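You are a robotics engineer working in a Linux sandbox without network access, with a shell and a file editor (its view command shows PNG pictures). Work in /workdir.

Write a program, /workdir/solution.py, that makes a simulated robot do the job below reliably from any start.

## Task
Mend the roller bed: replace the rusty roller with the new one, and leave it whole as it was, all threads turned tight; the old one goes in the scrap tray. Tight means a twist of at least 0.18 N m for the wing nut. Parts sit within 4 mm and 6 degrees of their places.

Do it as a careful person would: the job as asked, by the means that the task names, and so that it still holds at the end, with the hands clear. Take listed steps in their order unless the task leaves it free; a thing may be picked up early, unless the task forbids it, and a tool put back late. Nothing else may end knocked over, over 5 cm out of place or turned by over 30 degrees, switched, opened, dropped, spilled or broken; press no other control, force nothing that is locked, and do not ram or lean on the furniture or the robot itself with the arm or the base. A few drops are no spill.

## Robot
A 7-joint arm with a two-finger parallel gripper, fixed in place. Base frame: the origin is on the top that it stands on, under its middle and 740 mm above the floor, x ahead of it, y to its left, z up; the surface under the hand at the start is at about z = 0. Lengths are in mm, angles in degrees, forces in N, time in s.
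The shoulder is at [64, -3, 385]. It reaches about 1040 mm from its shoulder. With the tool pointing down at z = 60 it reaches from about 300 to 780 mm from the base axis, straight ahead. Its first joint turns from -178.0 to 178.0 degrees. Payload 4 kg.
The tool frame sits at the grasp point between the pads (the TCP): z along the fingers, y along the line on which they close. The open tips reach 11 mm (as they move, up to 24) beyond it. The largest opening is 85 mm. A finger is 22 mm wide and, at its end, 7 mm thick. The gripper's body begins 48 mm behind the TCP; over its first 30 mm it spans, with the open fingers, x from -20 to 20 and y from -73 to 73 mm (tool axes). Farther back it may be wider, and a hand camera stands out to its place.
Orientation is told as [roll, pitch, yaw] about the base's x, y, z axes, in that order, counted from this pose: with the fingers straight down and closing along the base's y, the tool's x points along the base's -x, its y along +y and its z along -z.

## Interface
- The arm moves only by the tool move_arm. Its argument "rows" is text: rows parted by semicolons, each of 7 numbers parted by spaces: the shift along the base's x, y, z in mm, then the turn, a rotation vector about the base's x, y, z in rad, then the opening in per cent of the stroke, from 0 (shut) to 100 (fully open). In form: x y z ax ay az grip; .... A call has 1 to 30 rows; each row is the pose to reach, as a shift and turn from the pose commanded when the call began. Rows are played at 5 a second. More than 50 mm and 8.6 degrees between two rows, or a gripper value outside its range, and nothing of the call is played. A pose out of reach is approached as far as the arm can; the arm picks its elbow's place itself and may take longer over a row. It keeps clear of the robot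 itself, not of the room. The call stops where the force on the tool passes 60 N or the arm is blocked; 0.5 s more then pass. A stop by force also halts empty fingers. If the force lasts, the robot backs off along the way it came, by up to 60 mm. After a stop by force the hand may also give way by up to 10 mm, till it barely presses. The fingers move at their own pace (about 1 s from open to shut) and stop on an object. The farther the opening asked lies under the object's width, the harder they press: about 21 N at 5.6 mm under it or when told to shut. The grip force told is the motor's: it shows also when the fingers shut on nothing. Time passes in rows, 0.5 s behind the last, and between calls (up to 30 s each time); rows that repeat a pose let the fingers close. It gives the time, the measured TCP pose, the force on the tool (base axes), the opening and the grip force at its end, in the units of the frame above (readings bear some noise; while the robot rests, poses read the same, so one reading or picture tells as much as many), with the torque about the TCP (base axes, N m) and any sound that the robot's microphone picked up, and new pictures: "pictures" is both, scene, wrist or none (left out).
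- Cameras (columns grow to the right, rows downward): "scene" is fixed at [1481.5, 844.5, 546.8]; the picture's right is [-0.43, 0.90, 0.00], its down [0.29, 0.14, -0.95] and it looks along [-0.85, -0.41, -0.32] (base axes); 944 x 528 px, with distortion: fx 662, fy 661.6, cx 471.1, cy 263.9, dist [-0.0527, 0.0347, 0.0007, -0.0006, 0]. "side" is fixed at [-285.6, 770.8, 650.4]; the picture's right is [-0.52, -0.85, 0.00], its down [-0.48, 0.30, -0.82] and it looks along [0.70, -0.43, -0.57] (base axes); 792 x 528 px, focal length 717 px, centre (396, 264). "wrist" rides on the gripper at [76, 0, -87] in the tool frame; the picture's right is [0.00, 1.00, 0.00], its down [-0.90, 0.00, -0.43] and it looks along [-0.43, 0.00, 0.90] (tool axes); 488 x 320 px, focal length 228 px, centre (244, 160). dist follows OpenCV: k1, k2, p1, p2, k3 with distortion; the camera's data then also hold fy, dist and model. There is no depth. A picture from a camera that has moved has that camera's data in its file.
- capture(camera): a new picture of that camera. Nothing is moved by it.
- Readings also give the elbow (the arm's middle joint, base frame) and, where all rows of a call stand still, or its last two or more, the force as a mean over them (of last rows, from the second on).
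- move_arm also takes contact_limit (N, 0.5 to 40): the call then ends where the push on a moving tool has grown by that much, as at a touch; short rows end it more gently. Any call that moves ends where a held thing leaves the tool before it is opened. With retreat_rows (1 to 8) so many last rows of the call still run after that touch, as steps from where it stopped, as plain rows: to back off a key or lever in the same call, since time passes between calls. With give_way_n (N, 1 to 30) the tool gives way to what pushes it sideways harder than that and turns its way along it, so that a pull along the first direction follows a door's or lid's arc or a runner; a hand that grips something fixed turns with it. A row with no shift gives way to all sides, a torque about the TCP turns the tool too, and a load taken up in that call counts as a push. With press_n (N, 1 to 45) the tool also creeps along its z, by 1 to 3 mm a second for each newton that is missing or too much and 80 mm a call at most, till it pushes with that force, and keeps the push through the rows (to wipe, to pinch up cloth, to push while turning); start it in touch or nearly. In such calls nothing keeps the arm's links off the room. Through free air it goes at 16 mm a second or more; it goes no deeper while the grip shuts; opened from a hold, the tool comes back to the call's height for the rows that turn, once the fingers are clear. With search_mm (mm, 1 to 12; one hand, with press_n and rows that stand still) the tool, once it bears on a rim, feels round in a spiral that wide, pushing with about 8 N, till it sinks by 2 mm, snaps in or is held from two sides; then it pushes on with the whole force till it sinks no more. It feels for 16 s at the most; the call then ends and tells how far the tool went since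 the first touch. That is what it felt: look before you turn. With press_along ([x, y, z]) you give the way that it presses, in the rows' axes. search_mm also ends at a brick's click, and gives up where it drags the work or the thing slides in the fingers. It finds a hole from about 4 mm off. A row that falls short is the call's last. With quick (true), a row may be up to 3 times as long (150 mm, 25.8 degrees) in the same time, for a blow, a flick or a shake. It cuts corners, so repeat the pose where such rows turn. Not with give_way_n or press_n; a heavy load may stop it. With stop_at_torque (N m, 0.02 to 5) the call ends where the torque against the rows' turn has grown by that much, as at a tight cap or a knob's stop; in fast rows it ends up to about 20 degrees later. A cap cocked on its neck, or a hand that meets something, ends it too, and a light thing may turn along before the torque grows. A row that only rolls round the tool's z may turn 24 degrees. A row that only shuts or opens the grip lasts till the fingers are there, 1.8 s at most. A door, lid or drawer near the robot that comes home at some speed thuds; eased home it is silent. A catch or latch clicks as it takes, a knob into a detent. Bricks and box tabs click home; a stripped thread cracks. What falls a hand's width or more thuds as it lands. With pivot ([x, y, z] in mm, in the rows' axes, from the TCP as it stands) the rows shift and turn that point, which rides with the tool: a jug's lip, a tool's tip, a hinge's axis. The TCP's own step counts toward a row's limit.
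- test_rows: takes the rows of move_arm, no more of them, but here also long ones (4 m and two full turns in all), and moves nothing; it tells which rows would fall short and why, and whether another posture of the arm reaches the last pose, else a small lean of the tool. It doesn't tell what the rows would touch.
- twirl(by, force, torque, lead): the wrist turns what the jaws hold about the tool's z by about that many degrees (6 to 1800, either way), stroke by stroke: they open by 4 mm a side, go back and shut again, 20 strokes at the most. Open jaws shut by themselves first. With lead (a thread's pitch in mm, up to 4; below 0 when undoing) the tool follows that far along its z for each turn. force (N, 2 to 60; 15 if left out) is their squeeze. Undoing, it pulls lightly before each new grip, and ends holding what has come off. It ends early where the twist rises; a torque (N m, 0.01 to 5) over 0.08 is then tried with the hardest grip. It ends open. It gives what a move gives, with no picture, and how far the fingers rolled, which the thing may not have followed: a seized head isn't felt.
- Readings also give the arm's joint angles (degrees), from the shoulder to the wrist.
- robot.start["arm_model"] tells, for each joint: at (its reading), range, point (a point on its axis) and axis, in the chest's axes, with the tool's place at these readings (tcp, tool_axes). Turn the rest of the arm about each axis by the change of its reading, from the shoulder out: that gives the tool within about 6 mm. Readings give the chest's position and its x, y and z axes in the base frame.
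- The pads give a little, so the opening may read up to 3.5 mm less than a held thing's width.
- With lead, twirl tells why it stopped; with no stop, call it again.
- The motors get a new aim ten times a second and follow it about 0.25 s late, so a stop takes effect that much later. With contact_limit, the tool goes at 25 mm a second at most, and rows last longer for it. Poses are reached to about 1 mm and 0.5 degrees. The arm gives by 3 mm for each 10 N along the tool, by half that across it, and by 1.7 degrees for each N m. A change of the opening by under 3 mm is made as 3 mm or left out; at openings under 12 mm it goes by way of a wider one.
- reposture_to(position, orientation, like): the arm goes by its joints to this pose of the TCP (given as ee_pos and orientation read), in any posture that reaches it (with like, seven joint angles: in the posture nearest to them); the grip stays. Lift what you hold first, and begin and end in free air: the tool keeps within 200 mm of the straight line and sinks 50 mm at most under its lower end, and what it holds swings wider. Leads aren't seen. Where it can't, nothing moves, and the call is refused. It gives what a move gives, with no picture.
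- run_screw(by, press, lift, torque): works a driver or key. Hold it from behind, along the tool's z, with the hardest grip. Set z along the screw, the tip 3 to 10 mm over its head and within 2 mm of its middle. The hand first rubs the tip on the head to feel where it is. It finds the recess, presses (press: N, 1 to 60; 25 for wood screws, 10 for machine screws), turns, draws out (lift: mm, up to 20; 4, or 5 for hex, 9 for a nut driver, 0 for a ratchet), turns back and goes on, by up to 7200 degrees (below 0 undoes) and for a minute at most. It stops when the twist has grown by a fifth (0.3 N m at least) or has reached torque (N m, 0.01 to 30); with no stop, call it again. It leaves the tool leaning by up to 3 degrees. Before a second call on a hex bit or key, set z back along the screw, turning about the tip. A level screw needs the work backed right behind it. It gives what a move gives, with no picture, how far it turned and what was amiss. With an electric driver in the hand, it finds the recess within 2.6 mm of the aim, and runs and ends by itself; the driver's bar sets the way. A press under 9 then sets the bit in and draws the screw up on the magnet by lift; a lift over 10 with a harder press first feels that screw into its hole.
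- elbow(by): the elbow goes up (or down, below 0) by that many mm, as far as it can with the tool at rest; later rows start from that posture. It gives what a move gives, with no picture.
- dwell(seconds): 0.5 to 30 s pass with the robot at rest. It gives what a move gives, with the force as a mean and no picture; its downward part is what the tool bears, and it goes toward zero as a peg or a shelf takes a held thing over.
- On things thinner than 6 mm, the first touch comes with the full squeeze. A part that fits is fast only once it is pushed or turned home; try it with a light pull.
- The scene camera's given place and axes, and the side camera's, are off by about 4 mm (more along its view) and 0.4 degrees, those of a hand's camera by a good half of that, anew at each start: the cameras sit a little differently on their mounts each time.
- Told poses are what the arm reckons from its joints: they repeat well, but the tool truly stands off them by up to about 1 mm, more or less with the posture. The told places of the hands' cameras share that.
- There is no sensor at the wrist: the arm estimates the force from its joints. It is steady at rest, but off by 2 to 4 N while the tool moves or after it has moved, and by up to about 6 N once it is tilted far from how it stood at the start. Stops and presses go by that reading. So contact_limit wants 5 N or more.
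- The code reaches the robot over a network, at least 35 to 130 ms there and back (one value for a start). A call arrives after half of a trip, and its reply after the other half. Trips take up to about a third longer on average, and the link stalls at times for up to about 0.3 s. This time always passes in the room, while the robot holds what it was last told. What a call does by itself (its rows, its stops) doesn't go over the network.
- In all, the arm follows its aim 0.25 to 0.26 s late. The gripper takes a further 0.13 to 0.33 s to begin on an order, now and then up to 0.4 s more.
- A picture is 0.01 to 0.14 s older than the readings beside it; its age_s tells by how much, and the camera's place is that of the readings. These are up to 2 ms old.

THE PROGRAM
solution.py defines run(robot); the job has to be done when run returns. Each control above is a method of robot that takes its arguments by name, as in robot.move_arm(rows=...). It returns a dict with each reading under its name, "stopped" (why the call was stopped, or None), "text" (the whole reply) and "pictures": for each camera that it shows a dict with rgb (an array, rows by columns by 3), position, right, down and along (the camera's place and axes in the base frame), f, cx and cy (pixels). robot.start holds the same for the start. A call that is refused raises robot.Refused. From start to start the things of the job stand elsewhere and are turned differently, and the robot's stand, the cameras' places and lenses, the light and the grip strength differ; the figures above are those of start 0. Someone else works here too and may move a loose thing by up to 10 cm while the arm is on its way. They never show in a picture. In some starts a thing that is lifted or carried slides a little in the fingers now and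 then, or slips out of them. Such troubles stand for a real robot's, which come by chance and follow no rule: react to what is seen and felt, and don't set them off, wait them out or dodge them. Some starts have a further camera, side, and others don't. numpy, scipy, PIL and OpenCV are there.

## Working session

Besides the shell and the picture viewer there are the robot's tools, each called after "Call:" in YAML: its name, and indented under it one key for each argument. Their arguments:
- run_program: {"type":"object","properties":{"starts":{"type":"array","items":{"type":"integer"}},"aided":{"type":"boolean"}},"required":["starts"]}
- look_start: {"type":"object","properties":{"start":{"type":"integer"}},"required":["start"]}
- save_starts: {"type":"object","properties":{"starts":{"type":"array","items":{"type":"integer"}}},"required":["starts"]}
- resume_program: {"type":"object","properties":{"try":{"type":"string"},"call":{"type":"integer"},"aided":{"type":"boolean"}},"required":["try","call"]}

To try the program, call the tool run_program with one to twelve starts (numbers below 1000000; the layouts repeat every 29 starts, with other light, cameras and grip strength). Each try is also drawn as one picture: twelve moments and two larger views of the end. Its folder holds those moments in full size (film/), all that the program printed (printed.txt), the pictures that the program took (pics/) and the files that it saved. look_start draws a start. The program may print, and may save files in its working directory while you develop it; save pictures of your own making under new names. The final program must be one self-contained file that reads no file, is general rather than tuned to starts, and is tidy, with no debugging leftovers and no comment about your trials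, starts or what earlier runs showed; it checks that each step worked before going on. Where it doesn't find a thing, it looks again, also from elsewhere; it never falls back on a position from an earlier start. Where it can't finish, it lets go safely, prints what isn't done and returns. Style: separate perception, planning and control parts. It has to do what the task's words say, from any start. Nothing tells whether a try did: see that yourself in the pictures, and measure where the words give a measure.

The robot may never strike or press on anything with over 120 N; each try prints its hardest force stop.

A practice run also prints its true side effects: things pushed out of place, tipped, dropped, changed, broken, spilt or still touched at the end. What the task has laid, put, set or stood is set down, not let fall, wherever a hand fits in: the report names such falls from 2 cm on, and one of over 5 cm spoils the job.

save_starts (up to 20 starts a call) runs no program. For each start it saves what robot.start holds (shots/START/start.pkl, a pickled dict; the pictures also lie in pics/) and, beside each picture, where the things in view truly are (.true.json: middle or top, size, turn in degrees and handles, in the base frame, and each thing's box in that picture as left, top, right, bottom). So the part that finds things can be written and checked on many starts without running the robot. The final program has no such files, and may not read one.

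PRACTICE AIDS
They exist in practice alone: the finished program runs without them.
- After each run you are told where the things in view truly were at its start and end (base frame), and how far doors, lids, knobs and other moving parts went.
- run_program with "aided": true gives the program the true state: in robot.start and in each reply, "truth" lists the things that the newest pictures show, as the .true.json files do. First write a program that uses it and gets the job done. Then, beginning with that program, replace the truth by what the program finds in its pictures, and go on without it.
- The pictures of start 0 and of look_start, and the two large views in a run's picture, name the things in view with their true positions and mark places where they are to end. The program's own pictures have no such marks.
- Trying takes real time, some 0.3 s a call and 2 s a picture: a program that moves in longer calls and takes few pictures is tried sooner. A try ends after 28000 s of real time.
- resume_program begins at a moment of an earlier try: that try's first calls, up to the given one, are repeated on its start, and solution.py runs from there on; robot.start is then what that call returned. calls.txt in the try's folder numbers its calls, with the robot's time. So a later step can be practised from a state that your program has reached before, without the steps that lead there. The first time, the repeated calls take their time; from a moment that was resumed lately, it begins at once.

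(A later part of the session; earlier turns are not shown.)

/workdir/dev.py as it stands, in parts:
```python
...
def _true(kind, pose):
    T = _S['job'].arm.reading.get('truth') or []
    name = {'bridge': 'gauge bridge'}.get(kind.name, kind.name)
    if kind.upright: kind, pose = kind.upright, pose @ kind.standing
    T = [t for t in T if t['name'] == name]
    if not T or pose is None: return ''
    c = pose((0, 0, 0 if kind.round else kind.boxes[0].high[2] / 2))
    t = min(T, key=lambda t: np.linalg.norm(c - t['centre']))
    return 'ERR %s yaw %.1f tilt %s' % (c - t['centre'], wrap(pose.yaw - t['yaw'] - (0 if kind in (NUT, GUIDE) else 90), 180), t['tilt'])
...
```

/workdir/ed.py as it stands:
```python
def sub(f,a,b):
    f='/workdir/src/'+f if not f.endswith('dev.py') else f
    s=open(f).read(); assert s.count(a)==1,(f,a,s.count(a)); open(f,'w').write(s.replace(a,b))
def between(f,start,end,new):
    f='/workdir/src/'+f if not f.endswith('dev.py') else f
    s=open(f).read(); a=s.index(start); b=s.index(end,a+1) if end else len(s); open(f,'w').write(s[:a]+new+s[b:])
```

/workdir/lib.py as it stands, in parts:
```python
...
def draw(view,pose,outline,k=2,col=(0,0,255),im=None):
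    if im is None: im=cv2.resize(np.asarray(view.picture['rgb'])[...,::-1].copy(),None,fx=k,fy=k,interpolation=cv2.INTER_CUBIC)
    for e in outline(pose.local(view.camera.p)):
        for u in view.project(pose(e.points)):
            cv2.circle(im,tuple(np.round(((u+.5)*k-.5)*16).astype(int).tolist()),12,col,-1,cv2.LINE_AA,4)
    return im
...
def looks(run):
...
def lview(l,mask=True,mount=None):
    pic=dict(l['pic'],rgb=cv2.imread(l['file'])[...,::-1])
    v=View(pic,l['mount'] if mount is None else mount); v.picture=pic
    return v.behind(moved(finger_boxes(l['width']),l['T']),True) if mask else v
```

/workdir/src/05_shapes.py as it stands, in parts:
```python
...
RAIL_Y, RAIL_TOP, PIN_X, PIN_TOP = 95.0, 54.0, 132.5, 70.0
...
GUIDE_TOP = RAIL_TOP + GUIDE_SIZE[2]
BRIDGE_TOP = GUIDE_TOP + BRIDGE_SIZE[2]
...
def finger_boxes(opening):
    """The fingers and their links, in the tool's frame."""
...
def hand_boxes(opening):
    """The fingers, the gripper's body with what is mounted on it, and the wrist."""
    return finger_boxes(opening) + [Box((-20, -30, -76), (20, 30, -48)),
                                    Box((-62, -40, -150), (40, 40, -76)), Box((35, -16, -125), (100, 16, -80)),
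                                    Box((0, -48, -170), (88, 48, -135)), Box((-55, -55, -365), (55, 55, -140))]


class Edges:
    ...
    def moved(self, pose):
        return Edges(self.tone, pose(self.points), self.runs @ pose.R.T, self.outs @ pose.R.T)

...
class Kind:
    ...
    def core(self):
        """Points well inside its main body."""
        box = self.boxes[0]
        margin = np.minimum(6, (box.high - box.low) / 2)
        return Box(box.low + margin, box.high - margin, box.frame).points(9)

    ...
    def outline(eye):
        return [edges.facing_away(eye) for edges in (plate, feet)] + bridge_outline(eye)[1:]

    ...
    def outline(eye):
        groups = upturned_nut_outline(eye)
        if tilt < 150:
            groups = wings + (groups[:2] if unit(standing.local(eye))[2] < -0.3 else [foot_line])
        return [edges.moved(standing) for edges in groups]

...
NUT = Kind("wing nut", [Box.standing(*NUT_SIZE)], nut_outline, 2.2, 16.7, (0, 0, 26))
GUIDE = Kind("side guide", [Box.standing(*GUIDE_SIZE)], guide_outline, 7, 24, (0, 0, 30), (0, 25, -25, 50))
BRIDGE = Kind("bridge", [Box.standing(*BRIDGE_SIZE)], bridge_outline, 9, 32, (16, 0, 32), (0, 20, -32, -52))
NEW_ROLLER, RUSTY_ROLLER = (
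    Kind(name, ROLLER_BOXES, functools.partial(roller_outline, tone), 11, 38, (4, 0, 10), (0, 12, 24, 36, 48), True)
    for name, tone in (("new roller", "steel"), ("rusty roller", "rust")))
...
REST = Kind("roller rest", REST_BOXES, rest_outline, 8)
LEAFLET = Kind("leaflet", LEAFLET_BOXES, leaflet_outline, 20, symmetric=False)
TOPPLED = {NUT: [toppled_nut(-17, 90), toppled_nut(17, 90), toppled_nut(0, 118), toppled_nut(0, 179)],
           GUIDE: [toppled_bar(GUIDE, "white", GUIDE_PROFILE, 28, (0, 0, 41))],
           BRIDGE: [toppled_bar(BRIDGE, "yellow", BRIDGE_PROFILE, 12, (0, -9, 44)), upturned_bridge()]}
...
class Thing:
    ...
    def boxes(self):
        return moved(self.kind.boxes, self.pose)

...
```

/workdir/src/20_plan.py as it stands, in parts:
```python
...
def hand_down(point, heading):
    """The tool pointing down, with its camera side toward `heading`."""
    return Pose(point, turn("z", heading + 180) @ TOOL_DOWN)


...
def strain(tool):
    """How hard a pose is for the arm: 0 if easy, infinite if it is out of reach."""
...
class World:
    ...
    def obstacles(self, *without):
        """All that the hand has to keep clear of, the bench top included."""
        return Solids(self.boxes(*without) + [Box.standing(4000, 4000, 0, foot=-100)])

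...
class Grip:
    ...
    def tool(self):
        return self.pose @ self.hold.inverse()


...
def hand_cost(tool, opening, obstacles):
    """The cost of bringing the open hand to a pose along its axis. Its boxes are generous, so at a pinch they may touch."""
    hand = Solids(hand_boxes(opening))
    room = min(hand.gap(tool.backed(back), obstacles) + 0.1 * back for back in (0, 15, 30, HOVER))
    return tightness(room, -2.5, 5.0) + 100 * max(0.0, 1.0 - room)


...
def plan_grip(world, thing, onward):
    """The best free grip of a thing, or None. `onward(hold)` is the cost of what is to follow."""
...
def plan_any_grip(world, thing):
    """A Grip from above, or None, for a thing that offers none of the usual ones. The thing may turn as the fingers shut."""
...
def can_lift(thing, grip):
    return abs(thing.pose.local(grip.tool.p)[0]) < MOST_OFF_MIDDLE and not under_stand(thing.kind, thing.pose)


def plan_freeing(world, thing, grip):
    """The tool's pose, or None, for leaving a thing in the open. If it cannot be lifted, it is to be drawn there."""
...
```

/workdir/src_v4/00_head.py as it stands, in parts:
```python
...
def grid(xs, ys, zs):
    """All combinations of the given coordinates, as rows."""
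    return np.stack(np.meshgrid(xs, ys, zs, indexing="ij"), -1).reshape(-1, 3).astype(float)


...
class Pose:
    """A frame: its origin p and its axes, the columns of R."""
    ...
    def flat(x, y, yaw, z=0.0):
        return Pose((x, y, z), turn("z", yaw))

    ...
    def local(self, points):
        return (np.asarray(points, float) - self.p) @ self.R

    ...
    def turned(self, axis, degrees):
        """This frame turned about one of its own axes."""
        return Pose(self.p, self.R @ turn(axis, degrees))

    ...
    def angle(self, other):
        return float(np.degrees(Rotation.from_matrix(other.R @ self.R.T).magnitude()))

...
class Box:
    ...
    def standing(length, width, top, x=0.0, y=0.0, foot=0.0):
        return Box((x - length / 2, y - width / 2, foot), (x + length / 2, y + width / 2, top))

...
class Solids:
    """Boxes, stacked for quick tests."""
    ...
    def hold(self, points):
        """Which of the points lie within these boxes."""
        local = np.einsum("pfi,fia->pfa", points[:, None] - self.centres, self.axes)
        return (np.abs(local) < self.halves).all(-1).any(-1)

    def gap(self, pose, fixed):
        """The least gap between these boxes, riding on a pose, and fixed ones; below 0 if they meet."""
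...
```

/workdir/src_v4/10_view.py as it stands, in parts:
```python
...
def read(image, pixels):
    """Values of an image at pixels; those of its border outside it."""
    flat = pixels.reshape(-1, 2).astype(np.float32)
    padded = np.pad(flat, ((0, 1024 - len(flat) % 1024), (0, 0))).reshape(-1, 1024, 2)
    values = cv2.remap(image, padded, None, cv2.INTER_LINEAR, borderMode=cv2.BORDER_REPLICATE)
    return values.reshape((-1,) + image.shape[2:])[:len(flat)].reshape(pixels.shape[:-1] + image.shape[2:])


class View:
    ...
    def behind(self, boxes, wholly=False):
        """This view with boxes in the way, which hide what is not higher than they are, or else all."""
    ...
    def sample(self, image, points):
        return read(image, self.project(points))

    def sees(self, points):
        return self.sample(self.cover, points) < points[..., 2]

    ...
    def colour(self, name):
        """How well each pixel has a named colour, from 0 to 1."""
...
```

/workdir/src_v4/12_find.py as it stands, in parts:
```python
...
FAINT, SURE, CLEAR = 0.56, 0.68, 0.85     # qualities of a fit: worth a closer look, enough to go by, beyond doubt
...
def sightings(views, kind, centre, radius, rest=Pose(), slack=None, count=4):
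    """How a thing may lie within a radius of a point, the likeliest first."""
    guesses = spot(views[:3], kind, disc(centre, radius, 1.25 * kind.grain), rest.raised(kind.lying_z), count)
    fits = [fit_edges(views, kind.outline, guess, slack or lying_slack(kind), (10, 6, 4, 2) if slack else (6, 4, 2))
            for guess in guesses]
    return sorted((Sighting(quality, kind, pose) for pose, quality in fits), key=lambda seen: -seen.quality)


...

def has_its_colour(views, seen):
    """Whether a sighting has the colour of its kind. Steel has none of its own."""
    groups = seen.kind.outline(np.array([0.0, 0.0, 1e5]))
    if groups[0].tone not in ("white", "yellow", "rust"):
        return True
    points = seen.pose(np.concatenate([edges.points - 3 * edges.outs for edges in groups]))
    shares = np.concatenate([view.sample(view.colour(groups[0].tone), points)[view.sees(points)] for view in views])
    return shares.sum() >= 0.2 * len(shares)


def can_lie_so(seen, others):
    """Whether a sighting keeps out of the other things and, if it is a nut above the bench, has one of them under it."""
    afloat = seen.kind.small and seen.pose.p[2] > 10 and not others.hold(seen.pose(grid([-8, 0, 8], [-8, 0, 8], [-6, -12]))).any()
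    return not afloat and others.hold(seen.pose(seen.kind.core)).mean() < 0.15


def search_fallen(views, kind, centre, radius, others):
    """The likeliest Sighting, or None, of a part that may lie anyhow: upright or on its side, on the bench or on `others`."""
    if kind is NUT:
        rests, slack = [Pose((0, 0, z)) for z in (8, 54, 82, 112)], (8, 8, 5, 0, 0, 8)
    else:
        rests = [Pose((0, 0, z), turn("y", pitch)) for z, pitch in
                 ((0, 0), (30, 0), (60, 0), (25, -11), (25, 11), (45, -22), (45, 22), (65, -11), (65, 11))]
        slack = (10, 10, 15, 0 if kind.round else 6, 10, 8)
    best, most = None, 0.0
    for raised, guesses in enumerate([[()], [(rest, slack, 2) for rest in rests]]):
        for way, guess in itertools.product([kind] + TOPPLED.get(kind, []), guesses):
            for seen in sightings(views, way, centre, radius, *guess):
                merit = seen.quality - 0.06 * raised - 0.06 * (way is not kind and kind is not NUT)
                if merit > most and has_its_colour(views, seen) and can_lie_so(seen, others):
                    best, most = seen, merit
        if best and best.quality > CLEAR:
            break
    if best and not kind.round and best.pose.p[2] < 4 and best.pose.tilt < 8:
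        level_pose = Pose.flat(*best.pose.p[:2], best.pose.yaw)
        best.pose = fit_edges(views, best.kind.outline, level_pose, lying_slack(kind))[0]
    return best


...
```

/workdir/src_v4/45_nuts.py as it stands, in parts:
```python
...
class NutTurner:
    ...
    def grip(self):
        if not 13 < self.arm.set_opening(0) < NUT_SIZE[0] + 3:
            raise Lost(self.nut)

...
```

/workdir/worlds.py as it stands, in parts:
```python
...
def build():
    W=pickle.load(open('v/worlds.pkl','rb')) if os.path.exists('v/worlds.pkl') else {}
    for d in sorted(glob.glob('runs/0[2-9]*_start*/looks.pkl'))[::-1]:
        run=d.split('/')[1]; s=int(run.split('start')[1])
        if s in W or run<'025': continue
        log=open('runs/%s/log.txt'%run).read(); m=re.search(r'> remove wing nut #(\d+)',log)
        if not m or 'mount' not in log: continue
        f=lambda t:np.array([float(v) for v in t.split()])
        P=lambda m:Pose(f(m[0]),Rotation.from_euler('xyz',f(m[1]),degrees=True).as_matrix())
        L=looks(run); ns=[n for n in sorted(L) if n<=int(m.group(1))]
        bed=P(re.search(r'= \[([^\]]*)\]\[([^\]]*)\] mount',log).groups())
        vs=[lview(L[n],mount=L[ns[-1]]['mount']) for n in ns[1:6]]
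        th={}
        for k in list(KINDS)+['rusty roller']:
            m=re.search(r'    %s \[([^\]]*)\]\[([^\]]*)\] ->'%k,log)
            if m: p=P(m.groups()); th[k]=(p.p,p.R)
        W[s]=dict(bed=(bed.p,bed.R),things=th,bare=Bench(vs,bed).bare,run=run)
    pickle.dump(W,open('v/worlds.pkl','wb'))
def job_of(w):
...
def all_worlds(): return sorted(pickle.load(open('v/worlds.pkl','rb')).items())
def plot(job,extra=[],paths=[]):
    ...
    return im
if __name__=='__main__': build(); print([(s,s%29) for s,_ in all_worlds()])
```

```bash
cd /workdir && grep -l search_fallen t*.py; cat t46.py; grep -c "> locate" runs/0[34]*/log.txt runs/05*/log.txt | awk -F: '{s+=$2} END {print s}'; nproc
```

```text
t16.py
t45.py
t47.py
from worlds import *
build()
job=job_of(dict(all_worlds())[132]); w=job.world
job.nuts[0].pose=Pose.flat(738,-1,-134); job.nuts[1].pose=Pose.flat(434,-123,-123); job.bridge.pose=Pose.flat(291,279,-135)
job.guides[0].pose=Pose.flat(450,71,-135); job.guides[1].pose=Pose.flat(259,-41,-143)
g=job.rusty; g.pose=Pose.flat(292.1,201.1,-147.9,17.6)
t0=time.time(); print(plan_grip(w,g,lambda h:0)); grip=plan_any_grip(w,g); print(time.time()-t0,grip)
o=w.obstacles(g)
for end in (-1,1):
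  for yaw in (0,180):
    for roll in (0,-12,12):
        t=g.pose@hand_down((end*94,0,16),yaw).turned('x',roll); print(end,yaw,roll,strain(t),Solids(finger_boxes(10)).gap(t,o),Solids(hand_boxes(15)).gap(t,o))
if grip:
    print(g.pose.local(grip.tool.p),grip.tool.tilt,grip.opening,hand_cost(grip.tool,grip.opening,w.obstacles(g)))
    e=plan_freeing(w,g,grip); print(e and (job.frame.local(e.p),job.frame.local(grip.tool.p),e.angle(grip.tool),can_lift(g,grip)),time.time()-t0)
cv2.imwrite('v/a.png',plot(job))
197
2
```

```bash
cd /workdir && cp -r src src_v5 && python3 - <<'E'
from lib import *
L=looks('050_start137'); print(L[365]['truth'][:8])
E
cat > t48.py <<'E'
"""regression of search_fallen over logged locates: python3 t48.py out.pkl part"""
from lib import *
import worlds,re,sys
np.set_printoptions(precision=1,suppress=True,linewidth=200)
W=dict(worlds.all_worlds()); K={'wing nut':NUT,'side guide':GUIDE,'bridge':BRIDGE,'new roller':NEW_ROLLER,'rusty roller':RUSTY_ROLLER}
def cases():
    for f in sorted(glob.glob('runs/0[345]*/log.txt')):
        s=open(f).read(); run=f.split('/')[1]; st=int(run.split('start')[1])
        if st not in W or run<'036' or not os.path.exists('runs/%s/looks.pkl'%run): continue
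        for m in re.finditer(r'> locate ([a-z ]+) #(\d+)\n(?:\s*(?:SHORT|#).*\n)*\s*= (TOPPLED)? ?\[([^\]]*)\].*ERR.*tilt (\d+)\n.*#(\d+)',s):
            if m[1] in K: yield run,st,m[1],int(m[2]),int(m[6]),np.array(m[4].split(),float)
def centre(sg):
    kind,pose=sg.kind,sg.pose
    if kind.upright: kind,pose=kind.upright,pose@kind.standing
    return pose((0,0,0 if kind.round else kind.boxes[0].high[2]/2)),(0 if kind.round else pose.tilt)
def setup(run,st,name,a,b,p):
    L=looks(run); ns=[n for n in L if a<n<=b]
    if not ns: return
    job=worlds.job_of(W[st]); tn={'bridge':'gauge bridge'}.get(name,name)
    T=[t for n in ns for t in L[n]['truth'] or []]; mine=[t for t in T if t['name']==tn]
    if not mine: return
    me=min(mine,key=lambda t:np.linalg.norm((p-t['centre'])[:2])); bx=list(job.world.fixed)+job.tray.boxes
    for th in job.world.things:
        if th.kind in (LEAFLET,REST): bx+=th.boxes
    seen=set()
    for t in T:
        k=K.get(t['name'].replace('gauge ','')); key=tuple(np.round(np.array(t['centre'])/10))
        if k and key not in seen and np.linalg.norm(np.subtract(t['centre'],me['centre']))>8:
            seen.add(key); c=np.array(t['centre'],float)
            bx+=moved(k.boxes,Pose.flat(c[0],c[1],t['yaw']+(0 if k in (NUT,GUIDE) else 90),c[2]-(0 if k.round else k.boxes[0].high[2]/2)))
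    V=[lview(L[n]).behind(bx) for n in ns][-3:]
    return V,Solids(bx),me
if __name__=='__main__':
    R={}
    for i,(run,st,name,a,b,p) in enumerate(cases()):
        if i%2!=int(sys.argv[2]): continue
        x=setup(run,st,name,a,b,p)
        if not x: continue
        V,others,me=x; k=K[name]; c=np.array(me['centre'])*(1,1,0); out=[]
        for vs,r in ((V[:1],60 if k is NUT else 130),(V[1:]+V[:1],20 if k is NUT else 60)):
            sg=search_fallen(vs,k,c,r,others)
            out.append(sg and (round(sg.quality,2),round(float(np.linalg.norm(centre(sg)[0]-me['centre'])),1),round(abs(centre(sg)[1]-(0 if k.round else me['tilt'])))))
        R[run,a,name,round(me['centre'][2])]=out
    pickle.dump(R,open(sys.argv[1]+sys.argv[2],'wb'))
E
time (OMP_NUM_THREADS=1 python3 t48.py v/old 0 & OMP_NUM_THREADS=1 python3 t48.py v/old 1; wait)
```

```text
[{'name': 'roller', 'centre': [655.0, -117.0, 47.0], 'size': [38.0, 200.0, 38.0], 'yaw': 135.0, 'tilt': 0, 'foot_top_z': [28.0, 66.0]}, {'name': 'roller', 'centre': [610.0, -72.0, 47.0], 'size': [38.0, 200.0, 38.0], 'yaw': 135.0, 'tilt': 0, 'foot_top_z': [28.0, 66.0]}, {'name': 'new roller', 'centre': [661.0, -235.0, 19.0], 'size': [38.0, 200.0, 38.0], 'yaw': -39.0, 'tilt': 8, 'foot_top_z': [-2.0, 40.0]}, {'name': 'roller', 'centre': [519.0, 19.0, 47.0], 'size': [38.0, 200.0, 38.0], 'yaw': 135.0, 'tilt': 0, 'foot_top_z': [28.0, 66.0]}, {'name': 'side guide', 'centre': [654.0, 18.0, 68.0], 'size': [300.0, 24.0, 28.0], 'yaw': 135.0, 'tilt': 0, 'foot_top_z': [54.0, 82.0]}, {'name': 'side guide', 'centre': [520.0, -116.0, 68.0], 'size': [300.0, 24.0, 28.0], 'yaw': 135.0, 'tilt': 0, 'foot_top_z': [54.0, 82.0]}, {'name': 'gauge bridge', 'centre': [660.0, -121.0, 97.0], 'size': [32.0, 216.0, 30.0], 'yaw': 134.0, 'tilt': 0, 'foot_top_z':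 [82.0, 112.0]}, {'name': 'wing nut', 'centre': [635.0, 103.0, 11.0], 'size': [40.0, 17.0, 22.0], 'yaw': -134.0, 'tilt': 0, 'foot_top_z': [0.0, 22.0]}]Traceback (most recent call last):
Traceback (most recent call last):
  File "/workdir/t48.py", line 37, in <module>
    x=setup(run,st,name,a,b,p)
  File "/workdir/t48.py", line 27, in setup
    k=K.get(t['name'].replace('gauge ','')); key=tuple(np.round(np.array(t['centre'])/10))
                                                                         ~^^^^^^^^^^
KeyError: 'centre'
  File "/workdir/t48.py", line 37, in <module>
    x=setup(run,st,name,a,b,p)
  File "/workdir/t48.py", line 27, in setup
    k=K.get(t['name'].replace('gauge ','')); key=tuple(np.round(np.array(t['centre'])/10))
                                                                         ~^^^^^^^^^^
KeyError: 'centre'

real	0m0.312s
user	0m0.542s
sys	0m0.076s
```

```bash
cd /workdir && sed -i "s/T=\[t for n in ns for t in L\[n\]\['truth'\] or \[\]\]/T=[t for n in ns for t in L[n]['truth'] or [] if 'centre' in t]/" t48.py && time (OMP_NUM_THREADS=1 python3 t48.py v/old 0 & OMP_NUM_THREADS=1 python3 t48.py v/old 1; wait)
cat > t49.py <<'E'
import pickle,sys
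def load(n): return {**pickle.load(open(n+'0','rb')),**pickle.load(open(n+'1','rb'))}
R=[load(n) for n in sys.argv[1:]]
bad1=lambda o:not o or o[1]>45; bad2=lambda o:not o or o[1]>6 or o[2]>35
for k in sorted(R[0]):
    if any(bad1(r[k][0]) or bad2(r[k][1]) for r in R): print(k,*[r[k] for r in R])
print(len(R[0]),[(sum(bad1(v[0]) for v in r.values()),sum(bad2(v[1]) for v in r.values())) for r in R])
E
python3 t49.py v/old
```

```text
('044_start103', 223, 'side guide', 17) [(0.89, 5.0, 27), (1.0, 1.9, 62)]
('048_start127', 517, 'side guide', 57) [(0.93, 46.3, 73), (0.99, 1.9, 0)]
('048_start129', 306, 'side guide', 14) [(1.0, 1.1, 180), (0.97, 0.8, 180)]
('048_start134', 311, 'new roller', 85) [(1.0, 69.6, 0), (0.88, 1.7, 0)]
('048_start134', 359, 'side guide', 37) [(1.0, 4.1, 169), (0.99, 1.6, 168)]
('050_start135', 352, 'bridge', 98) [(1.0, 3.0, 2), (0.94, 89.7, 0)]
('050_start137', 235, 'bridge', 16) [(0.77, 71.7, 2), (0.93, 1.0, 0)]
('050_start137', 353, 'bridge', 97) [(0.71, 93.9, 0), (1.0, 0.6, 0)]
('050_start138', 316, 'bridge', 98) [(1.0, 42.5, 1), (0.82, 9.6, 0)]
('050_start138', 368, 'bridge', 97) [(1.0, 94.8, 90), (1.0, 95.0, 90)]
146 [(5, 6)]
real	3m25.124s
user	6m11.388s
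sys	0m34.655s
```

```bash
cd /workdir && PYTHONPATH=. python3 - <<'E'
from ed import *
between('12_find.py','def has_its_colour(views, seen):','def search_fallen(','''def merit(views, seen, others):
    """The quality of a sighting, less the shares of it that are hidden or would lie within other things.

    It is 0 for the wrong colour (steel has none of its own) and for a nut in mid-air.
    """
    groups = seen.kind.outline(np.array([0.0, 0.0, 1e5]))
    points = seen.pose(np.concatenate([edges.points - 3 * edges.outs for edges in groups]))
    if groups[0].tone in ("white", "yellow", "rust"):
        shares = np.concatenate([view.sample(view.colour(groups[0].tone), points)[view.sees(points)] for view in views])
        if shares.sum() < 0.2 * len(shares):
            return 0.0
    if seen.kind.small and seen.pose.p[2] > 10 and not others.hold(seen.pose(grid([-8, 0, 8], [-8, 0, 8], [-6, -12]))).any():
        return 0.0
    hidden, within = 1 - max(view.sees(points).mean() for view in views), others.hold(seen.pose(seen.kind.core)).mean()
    return seen.quality - 0.3 * hidden - within if within < 0.15 else 0.0


''')
sub('12_find.py','''                merit = seen.quality - 0.06 * raised - 0.06 * (way is not kind and kind is not NUT)
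                if merit > most and has_its_colour(views, seen) and can_lie_so(seen, others):
                    best, most = seen, merit
        if best and best.quality > CLEAR:
            break''','''                value = merit(views, seen, others) - 0.06 * raised - 0.06 * (way is not kind and kind is not NUT)
                if value > most:
                    best, most = seen, value
        if most > CLEAR:
            break''')
E
sed -n '/^def merit/,/^def recheck/p' src/12_find.py; time (OMP_NUM_THREADS=1 python3 t48.py v/new 0 & OMP_NUM_THREADS=1 python3 t48.py v/new 1; wait); python3 t49.py v/old v/new
```

```text
def merit(views, seen, others):
    """The quality of a sighting, less the shares of it that are hidden or would lie within other things.

    It is 0 for the wrong colour (steel has none of its own) and for a nut in mid-air.
    """
    groups = seen.kind.outline(np.array([0.0, 0.0, 1e5]))
    points = seen.pose(np.concatenate([edges.points - 3 * edges.outs for edges in groups]))
    if groups[0].tone in ("white", "yellow", "rust"):
        shares = np.concatenate([view.sample(view.colour(groups[0].tone), points)[view.sees(points)] for view in views])
        if shares.sum() < 0.2 * len(shares):
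            return 0.0
    if seen.kind.small and seen.pose.p[2] > 10 and not others.hold(seen.pose(grid([-8, 0, 8], [-8, 0, 8], [-6, -12]))).any():
        return 0.0
    hidden, within = 1 - max(view.sees(points).mean() for view in views), others.hold(seen.pose(seen.kind.core)).mean()
    return seen.quality - 0.3 * hidden - within if within < 0.15 else 0.0


def search_fallen(views, kind, centre, radius, others):
    """The likeliest Sighting, or None, of a part that may lie anyhow: upright or on its side, on the bench or on `others`."""
    if kind is NUT:
        rests, slack = [Pose((0, 0, z)) for z in (8, 54, 82, 112)], (8, 8, 5, 0, 0, 8)
    else:
        rests = [Pose((0, 0, z), turn("y", pitch)) for z, pitch in
                 ((0, 0), (30, 0), (60, 0), (25, -11), (25, 11), (45, -22), (45, 22), (65, -11), (65, 11))]
        slack = (10, 10, 15, 0 if kind.round else 6, 10, 8)
    best, most = None, 0.0
    for raised, guesses in enumerate([[()], [(rest, slack, 2) for rest in rests]]):
        for way, guess in itertools.product([kind] + TOPPLED.get(kind, []), guesses):
            for seen in sightings(views, way, centre, radius, *guess):
                value = merit(views, seen, others) - 0.06 * raised - 0.06 * (way is not kind and kind is not NUT)
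                if value > most:
                    best, most = seen, value
        if most > CLEAR:
            break
    if best and not kind.round and best.pose.p[2] < 4 and best.pose.tilt < 8:
        level_pose = Pose.flat(*best.pose.p[:2], best.pose.yaw)
        best.pose = fit_edges(views, best.kind.outline, level_pose, lying_slack(kind))[0]
    return best


def recheck(views, kind, pose):
('044_start103', 223, 'side guide', 17) [(0.89, 5.0, 27), (1.0, 1.9, 62)] [(0.89, 5.0, 27), (1.0, 1.9, 62)]
('047_start122', 203, 'bridge', 97) [(0.63, 17.7, 7), (1.0, 2.6, 2)] [(0.69, 80.3, 89), (1.0, 2.6, 2)]
('048_start127', 517, 'side guide', 57) [(0.93, 46.3, 73), (0.99, 1.9, 0)] [(0.99, 2.3, 0), (0.99, 1.9, 0)]
('048_start129', 306, 'side guide', 14) [(1.0, 1.1, 180), (0.97, 0.8, 180)] [(1.0, 1.1, 180), (0.97, 0.8, 180)]
('048_start134', 311, 'new roller', 85) [(1.0, 69.6, 0), (0.88, 1.7, 0)] [(0.87, 2.8, 0), (0.88, 1.7, 0)]
('048_start134', 359, 'side guide', 37) [(1.0, 4.1, 169), (0.99, 1.6, 168)] [(1.0, 4.1, 169), (0.99, 1.6, 168)]
('050_start135', 352, 'bridge', 98) [(1.0, 3.0, 2), (0.94, 89.7, 0)] [(1.0, 0.9, 1), (0.95, 1.4, 1)]
('050_start137', 235, 'bridge', 16) [(0.77, 71.7, 2), (0.93, 1.0, 0)] [(0.77, 71.7, 2), (0.93, 1.0, 0)]
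('050_start137', 353, 'bridge', 97) [(0.71, 93.9, 0), (1.0, 0.6, 0)] [(0.62, 12.9, 2), (1.0, 0.6, 0)]
('050_start138', 316, 'bridge', 98) [(1.0, 42.5, 1), (0.82, 9.6, 0)] [(1.0, 20.8, 1), (0.82, 9.6, 0)]
('050_start138', 368, 'bridge', 97) [(1.0, 94.8, 90), (1.0, 95.0, 90)] [(1.0, 94.8, 90), (1.0, 95.0, 90)]
146 [(5, 6), (3, 5)]
real	4m31.561s
user	8m9.635s
sys	0m38.096s
```

```bash
cd /workdir && cat > t50.py <<'E'
from t48 import *
ims=[]
for c in cases():
    if (c[0],c[3]) in (('050_start138',368),('047_start122',203),('050_start138',316)):
        V,others,me=setup(*c); print(c[:5],len(V),me)
        for vs,r in ((V[:1],130),(V[1:]+V[:1],60)):
            cen=np.array(me['centre'])*(1,1,0)
            sg=search_fallen(vs,BRIDGE,cen,r,others); print('  ',sg.quality,merit(vs,sg,others),sg.pose.p,sg.kind.standing and sg.kind.standing.tilt)
            for way in [BRIDGE]+TOPPLED[BRIDGE][:1]:
              for z in (60,82):
                s=sightings(vs,way,cen,r,Pose((0,0,z)),(10,10,15,6,10,8),2)
                print('     ',way is BRIDGE,z,[(round(x.quality,2),round(merit(vs,x,others),2),x.pose.p) for x in s])
        row=[draw(v,sg.pose,sg.kind.outline,k=1) for v in V]
        for im,v in zip(row,V): im[v.cover>-10]=im[v.cover>-10]*0.7
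        ims.append(np.hstack(row+[0*row[0]]*(3-len(row))))
cv2.imwrite('v/a.png',np.vstack(ims))
E
python3 t50.py
```

```text
('047_start122', 122, 'bridge', 203, 212) 3 {'name': 'gauge bridge', 'centre': [303.0, 403.0, 97.0], 'size': [32.0, 216.0, 30.0], 'yaw': 45.0, 'tilt': 0, 'foot_top_z': [82.0, 112.0]}
   0.6875 0.5232762673201707 [286.9 429.6   6.8] 89.99999999999999
      True 60 [(0.6, 0.0, array([293.5, 405.7,  61.5])), (0.58, 0.0, array([306. , 392.7,  60.5]))]
      True 82 [(1.0, np.float64(0.95), array([305. , 404.7,  82. ])), (0.3, np.float64(0.22), array([317.4, 394.5,  85.8]))]
      False 60 [(0.65, np.float64(0.5), array([292.5, 381.3,  62.4])), (0.46, np.float64(0.42), array([319.8, 419.6,  79.3]))]
      False 82 [(0.74, np.float64(0.73), array([312. , 372.1,  82.3])), (0.46, np.float64(0.42), array([320.4, 420.4,  80. ]))]
   1.0 0.9542682926829268 [305.3 405.   81.5] None
      True 60 [(1.0, np.float64(0.95), array([305.3, 405. ,  81.5])), (1.0, np.float64(0.95), array([305.3, 405. ,  81.5]))]
      True 82 [(1.0, np.float64(0.95), array([305.4, 405. ,  81.6])), (0.28, np.float64(0.2), array([317.4, 391. ,  78.4]))]
      False 60 [(0.68, np.float64(0.65), array([290.6, 390.8,  76.7])), (0.32, np.float64(0.15), array([320. , 415.5,  63.5]))]
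      False 82 [(0.64, np.float64(0.64), array([310.3, 370.8,  75.8])), (0.32, np.float64(0.16), array([320.2, 416.1,  64.1]))]
('050_start138', 138, 'bridge', 316, 331) 3 {'name': 'gauge bridge', 'centre': [676.0, -141.0, 98.0], 'size': [32.0, 216.0, 30.0], 'yaw': -45.0, 'tilt': 90, 'foot_top_z': [82.0, 114.0]}
   1.0 0.8355836069111142 [ 680.  -133.4   62.5] 89.99999999999999
      True 60 [(0.4, 0.0, array([ 682. , -131.9,   58.8])), (0.32, 0.0, array([ 668.3, -146.7,   60.7]))]
      True 82 [(0.36, np.float64(0.36), array([ 678.4, -144. ,   84.9])), (0.18, np.float64(0.18), array([ 671.6, -160.9,   86.5]))]
      False 60 [(0.82, np.float64(0.71), array([ 678.8, -134.1,   66.4])), (0.46, np.float64(0.46), array([ 726.3, -121.4,  121.8]))]
      False 82 [(1.0, np.float64(1.0), array([ 676.6, -141.4,   82.5])), (1.0, np.float64(1.0), array([ 676.6, -141.4,   82.5]))]
   0.8214285714285714 0.7720458553791887 [ 677.2 -136.7   73.2] 89.99999999999999
      True 60 [(0.44, np.float64(0.25), array([ 672.2, -145.5,   67.4])), (0.34, np.float64(0.16), array([ 680.7, -135.5,   66.1]))]
      True 82 [(0.31, np.float64(0.31), array([ 676.7, -141.4,   84.1])), (0.16, np.float64(0.16), array([ 667. , -154. ,   90.9]))]
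      False 60 [(0.81, np.float64(0.75), array([ 673.2, -142.3,   72.9])), (0.81, np.float64(0.75), array([ 673.2, -142.3,   72.9]))]
      False 82 [(0.92, np.float64(0.92), array([ 676.6, -141.5,   81.4])), (0.3, np.float64(0.1), array([ 699.1, -144.8,   50.8]))]
('050_start138', 138, 'bridge', 368, 386) 2 {'name': 'gauge bridge', 'centre': [659.0, -121.0, 97.0], 'size': [32.0, 216.0, 30.0], 'yaw': 137.0, 'tilt': 0, 'foot_top_z': [82.0, 112.0]}
   1.0 0.7304619225967541 [628.3 -82.6  -0. ] 89.99999999999999
      True 60 [(0.54, 0.0, array([ 646.3, -121.8,   60.9])), (0.53, 0.0, array([ 658.4, -109.2,   61.1]))]
      True 82 [(0.75, np.float64(0.75), array([ 658.3, -121.1,   82.5])), (0.33, np.float64(0.33), array([ 646.6, -133.4,   84. ]))]
      False 60 [(0.67, np.float64(0.52), array([644.6, -96.8,  61.4])), (0.43, np.float64(0.43), array([ 672.4, -134.4,   79.7]))]
      False 82 [(0.73, np.float64(0.73), array([ 644.1, -107.6,   80.3])), (0.43, np.float64(0.43), array([ 673.4, -135. ,   80.3]))]
   1.0 0.7591136079900125 [628.2 -82.   -0. ] 89.99999999999999
      True 60 [(0.81, np.float64(0.67), array([ 649.7, -122.2,   65.6])), (0.53, 0.0, array([ 658.2, -109.9,   62.8]))]
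      True 82 [(0.73, np.float64(0.73), array([ 658.4, -120.7,   82.3])), (0.32, np.float64(0.32), array([ 669.6, -108.5,   83.5]))]
      False 60 [(0.76, np.float64(0.6), array([ 634.3, -108.5,   63.4])), (0.44, np.float64(0.44), array([ 672.4, -134.1,   79.5]))]
      False 82 [(0.7, np.float64(0.7), array([ 643.9, -107.3,   80.4])), (0.44, np.float64(0.44), array([ 673. , -134.7,   79.8]))]
```

View /workdir/v/a.png

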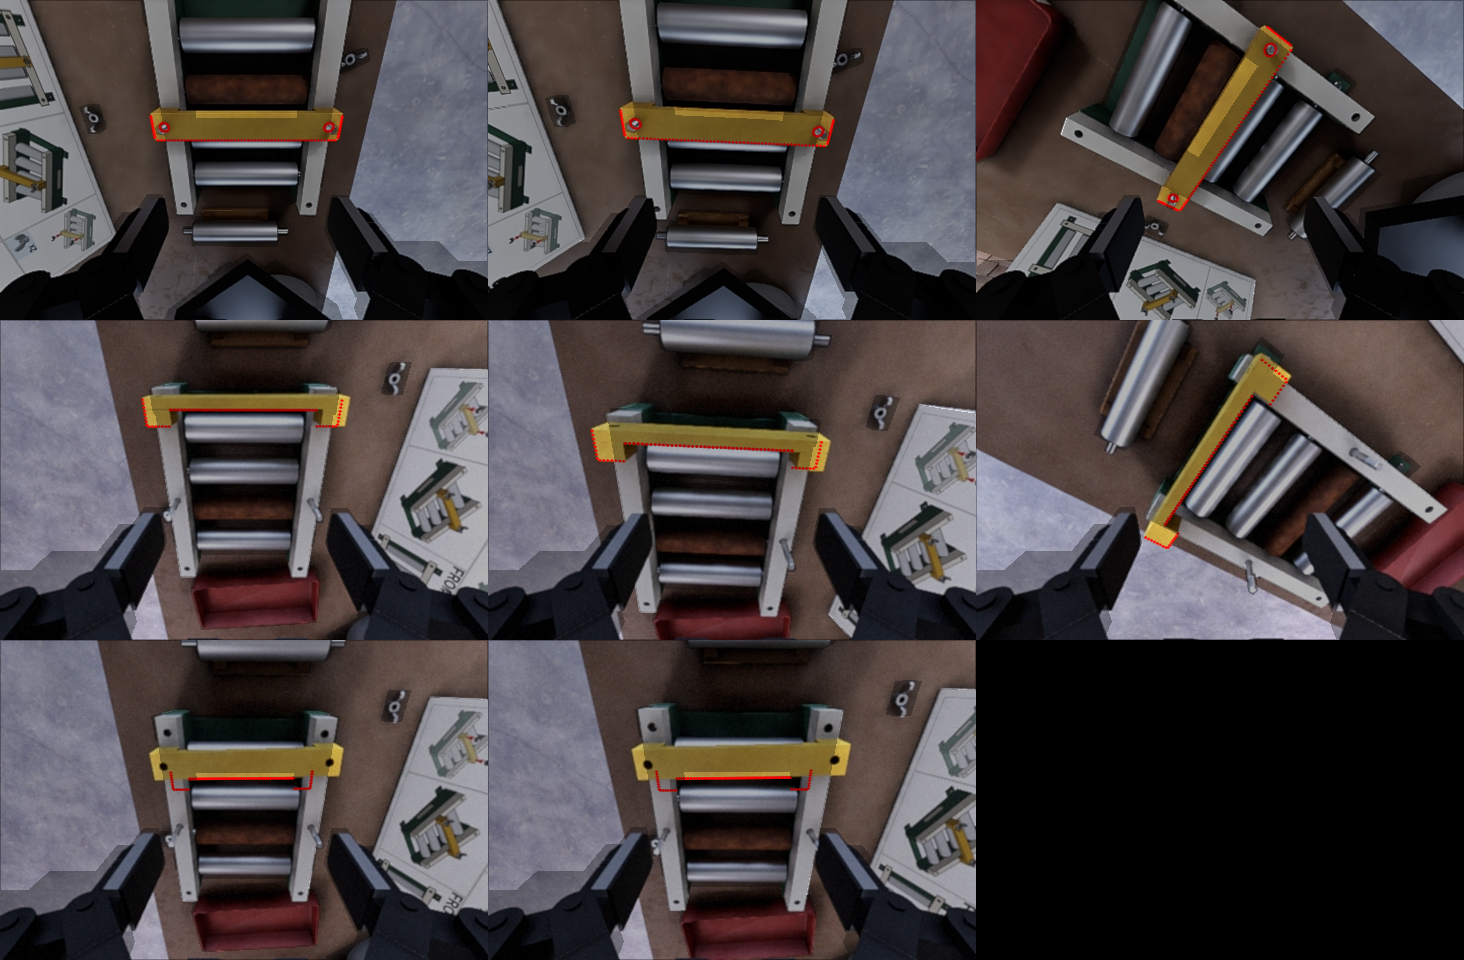

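```bash
cd /workdir && PYTHONPATH=. python3 - <<'E'
from ed import *
sub('12_find.py','((0, 0), (30, 0), (60, 0), (25, -11),','((0, 0), (30, 0), (60, 0), (GUIDE_TOP, 0), (25, -11),')
sub('12_find.py','for z in (8, 54, 82, 112)]','for z in (8, RAIL_TOP, GUIDE_TOP, BRIDGE_TOP)]')
sub('12_find.py','within if within < 0.15 else','within if within < 0.12 else')
sub('05_shapes.py','box.frame).points(9)','box.frame).points(15)')
E
time (OMP_NUM_THREADS=1 python3 t48.py v/new 0 & OMP_NUM_THREADS=1 python3 t48.py v/new 1; wait); python3 t49.py v/old v/new; grep -n "> wall\|WALL" -A3 runs/050_start135/log.txt | head; tail -22 runs/050_start135/log.txt | cut -c1-200
```

```text
('044_start103', 223, 'side guide', 17) [(0.89, 5.0, 27), (1.0, 1.9, 62)] [(0.89, 5.0, 27), (1.0, 1.9, 62)]
('048_start127', 517, 'side guide', 57) [(0.93, 46.3, 73), (0.99, 1.9, 0)] [(0.99, 2.3, 0), (0.99, 1.9, 0)]
('048_start129', 306, 'side guide', 14) [(1.0, 1.1, 180), (0.97, 0.8, 180)] [(1.0, 1.1, 180), (0.97, 0.8, 180)]
('048_start134', 311, 'new roller', 85) [(1.0, 69.6, 0), (0.88, 1.7, 0)] [(0.87, 2.8, 0), (0.88, 1.7, 0)]
('048_start134', 359, 'side guide', 37) [(1.0, 4.1, 169), (0.99, 1.6, 168)] [(1.0, 4.1, 169), (0.99, 1.6, 168)]
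('050_start135', 352, 'bridge', 98) [(1.0, 3.0, 2), (0.94, 89.7, 0)] [(1.0, 0.9, 1), (0.95, 1.4, 1)]
('050_start137', 235, 'bridge', 16) [(0.77, 71.7, 2), (0.93, 1.0, 0)] [(0.77, 71.7, 2), (0.93, 1.0, 0)]
('050_start137', 353, 'bridge', 97) [(0.71, 93.9, 0), (1.0, 0.6, 0)] [(1.0, 0.4, 0), (1.0, 0.6, 0)]
('050_start138', 316, 'bridge', 98) [(1.0, 42.5, 1), (0.82, 9.6, 0)] [(1.0, 0.5, 2), (0.92, 0.6, 3)]
('050_start138', 368, 'bridge', 97) [(1.0, 94.8, 90), (1.0, 95.0, 90)] [(0.75, 1.3, 2), (0.73, 1.2, 2)]
146 [(5, 6), (1, 3)]
    inspect #495 True q0.87 [ 0.5 -0.4 30. ][-0.1  0.4 -0. ] ERR [-0.5  0.9 -0.3] yaw 0.1 tilt 0
    > lift  #495
      inspect #497 True q0.98 [ 0.2 -0.4 30.6][-0.1  0.1 -0. ] ERR [-0.6  0.9 -1.2] yaw 0.1 tilt 0
  > park  #497
    inspect #500 True q1.00 [ 1.3  0.3 30.3][-0.1 -0.  -0. ] ERR [-0.6  0.7 -0.5] yaw -0.1 tilt 0
    inspect #503 True q1.00 [ 0.9  0.4 30.5][-0.1  0.1 -0. ] ERR [-0.5  1.2 -0.9] yaw -0.1 tilt 0
    > let_go  #503
> take rusty roller #505
  still_there #508 True q0.00 [167.9 565.   46.7][  0.    0.  135.1] ERR [-0.1  1.  -0.3] yaw 0.1 tilt 0
  still_there #510 True q0.00 [167.9 565.   46.7][  0.    0.  135.1] ERR [-0.1  1.  -0.3] yaw 0.1 tilt 0
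  inspect #512 True q0.86 [-4.3  0.   9.8][ 0.   0.5 -0. ] ERR [-0.   1.1  0.1] yaw 0.2 tilt 0
  > lift  #512
    inspect #514 True q0.98 [-4.4 -0.1 10. ][0.  0.6 0.1] ERR [-0.9  0.8  0.4] yaw 0.3 tilt 0
> let_go  #517
> locate rusty roller #519
  =  [-27.5 415.7  17.5][  0.    0.1 166.3] ERR [-1.5  0.7 -1.5] yaw 0.3 tilt 8
> scrap rusty roller #528
  > take rusty roller #528
    > get_free rusty roller #528
    ! Trouble('the hand cannot get at the rusty roller')
  ! Trouble('the hand cannot get at the rusty roller')
> back_off  #528
real	4m16.170s
user	7m57.747s
sys	0m27.896s
```

```bash
cd /workdir; cat > t51.py <<'E'
from worlds import *
job=job_of(dict(all_worlds())[135]); w=job.world
job.nuts[0].pose=Pose.flat(39,635,-45); job.nuts[1].pose=Pose.flat(390,531,-135); job.bridge.pose=Pose.flat(311,435,73)
job.guides[0].pose=Pose.flat(63,436,-30); job.guides[1].pose=Pose.flat(207,299,-105)
g=job.rusty; g.pose=Pose.flat(-27.5,415.7,166.3,17.5)
t0=time.time(); print(plan_grip(w,g,lambda h:0)); grip=plan_any_grip(w,g); print(time.time()-t0,grip)
o=w.obstacles(g)
for end in (-1,1):
  for yaw in (0,180):
    for roll in (0,):
        t=g.pose@hand_down((end*94,0,16),yaw).turned('x',roll); print(end,yaw,roll,t.p,strain(t),Solids(finger_boxes(10)).gap(t,o),Solids(hand_boxes(15)).gap(t,o))
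if grip:
    print(g.pose.local(grip.tool.p),grip.tool.tilt,grip.opening,hand_cost(grip.tool,grip.opening,w.obstacles(g)))
    e=plan_freeing(w,g,grip); print(e and (job.frame.local(e.p),job.frame.local(grip.tool.p),e.angle(grip.tool),can_lift(g,grip)),time.time()-t0)
cv2.imwrite('v/a.png',cv2.resize(plot(job),None,fx=2,fy=2))
E
python3 t51.py
```

```text
None
1.7976493835449219 Grip(pose=<lib.Pose object at 0x7f019488e810>, hold=<lib.Pose object at 0x7f01948b9b50>, opening=50)
-1 0 0 [ 64. 393.  34.] 0.0 3.513366703191486 1.0138274228873785
-1 180 0 [ 64. 393.  34.] 1.5714487997548332 3.5133667031914886 1.0138274228873811
1 0 0 [-119.  438.   34.] 0.0 9.5 9.5
1 180 0 [-119.  438.   34.] 12.955400286984897 9.5 9.5
[65. -0. 10.] 180.0 50 5.616431405335398
None 6.930229187011719
```

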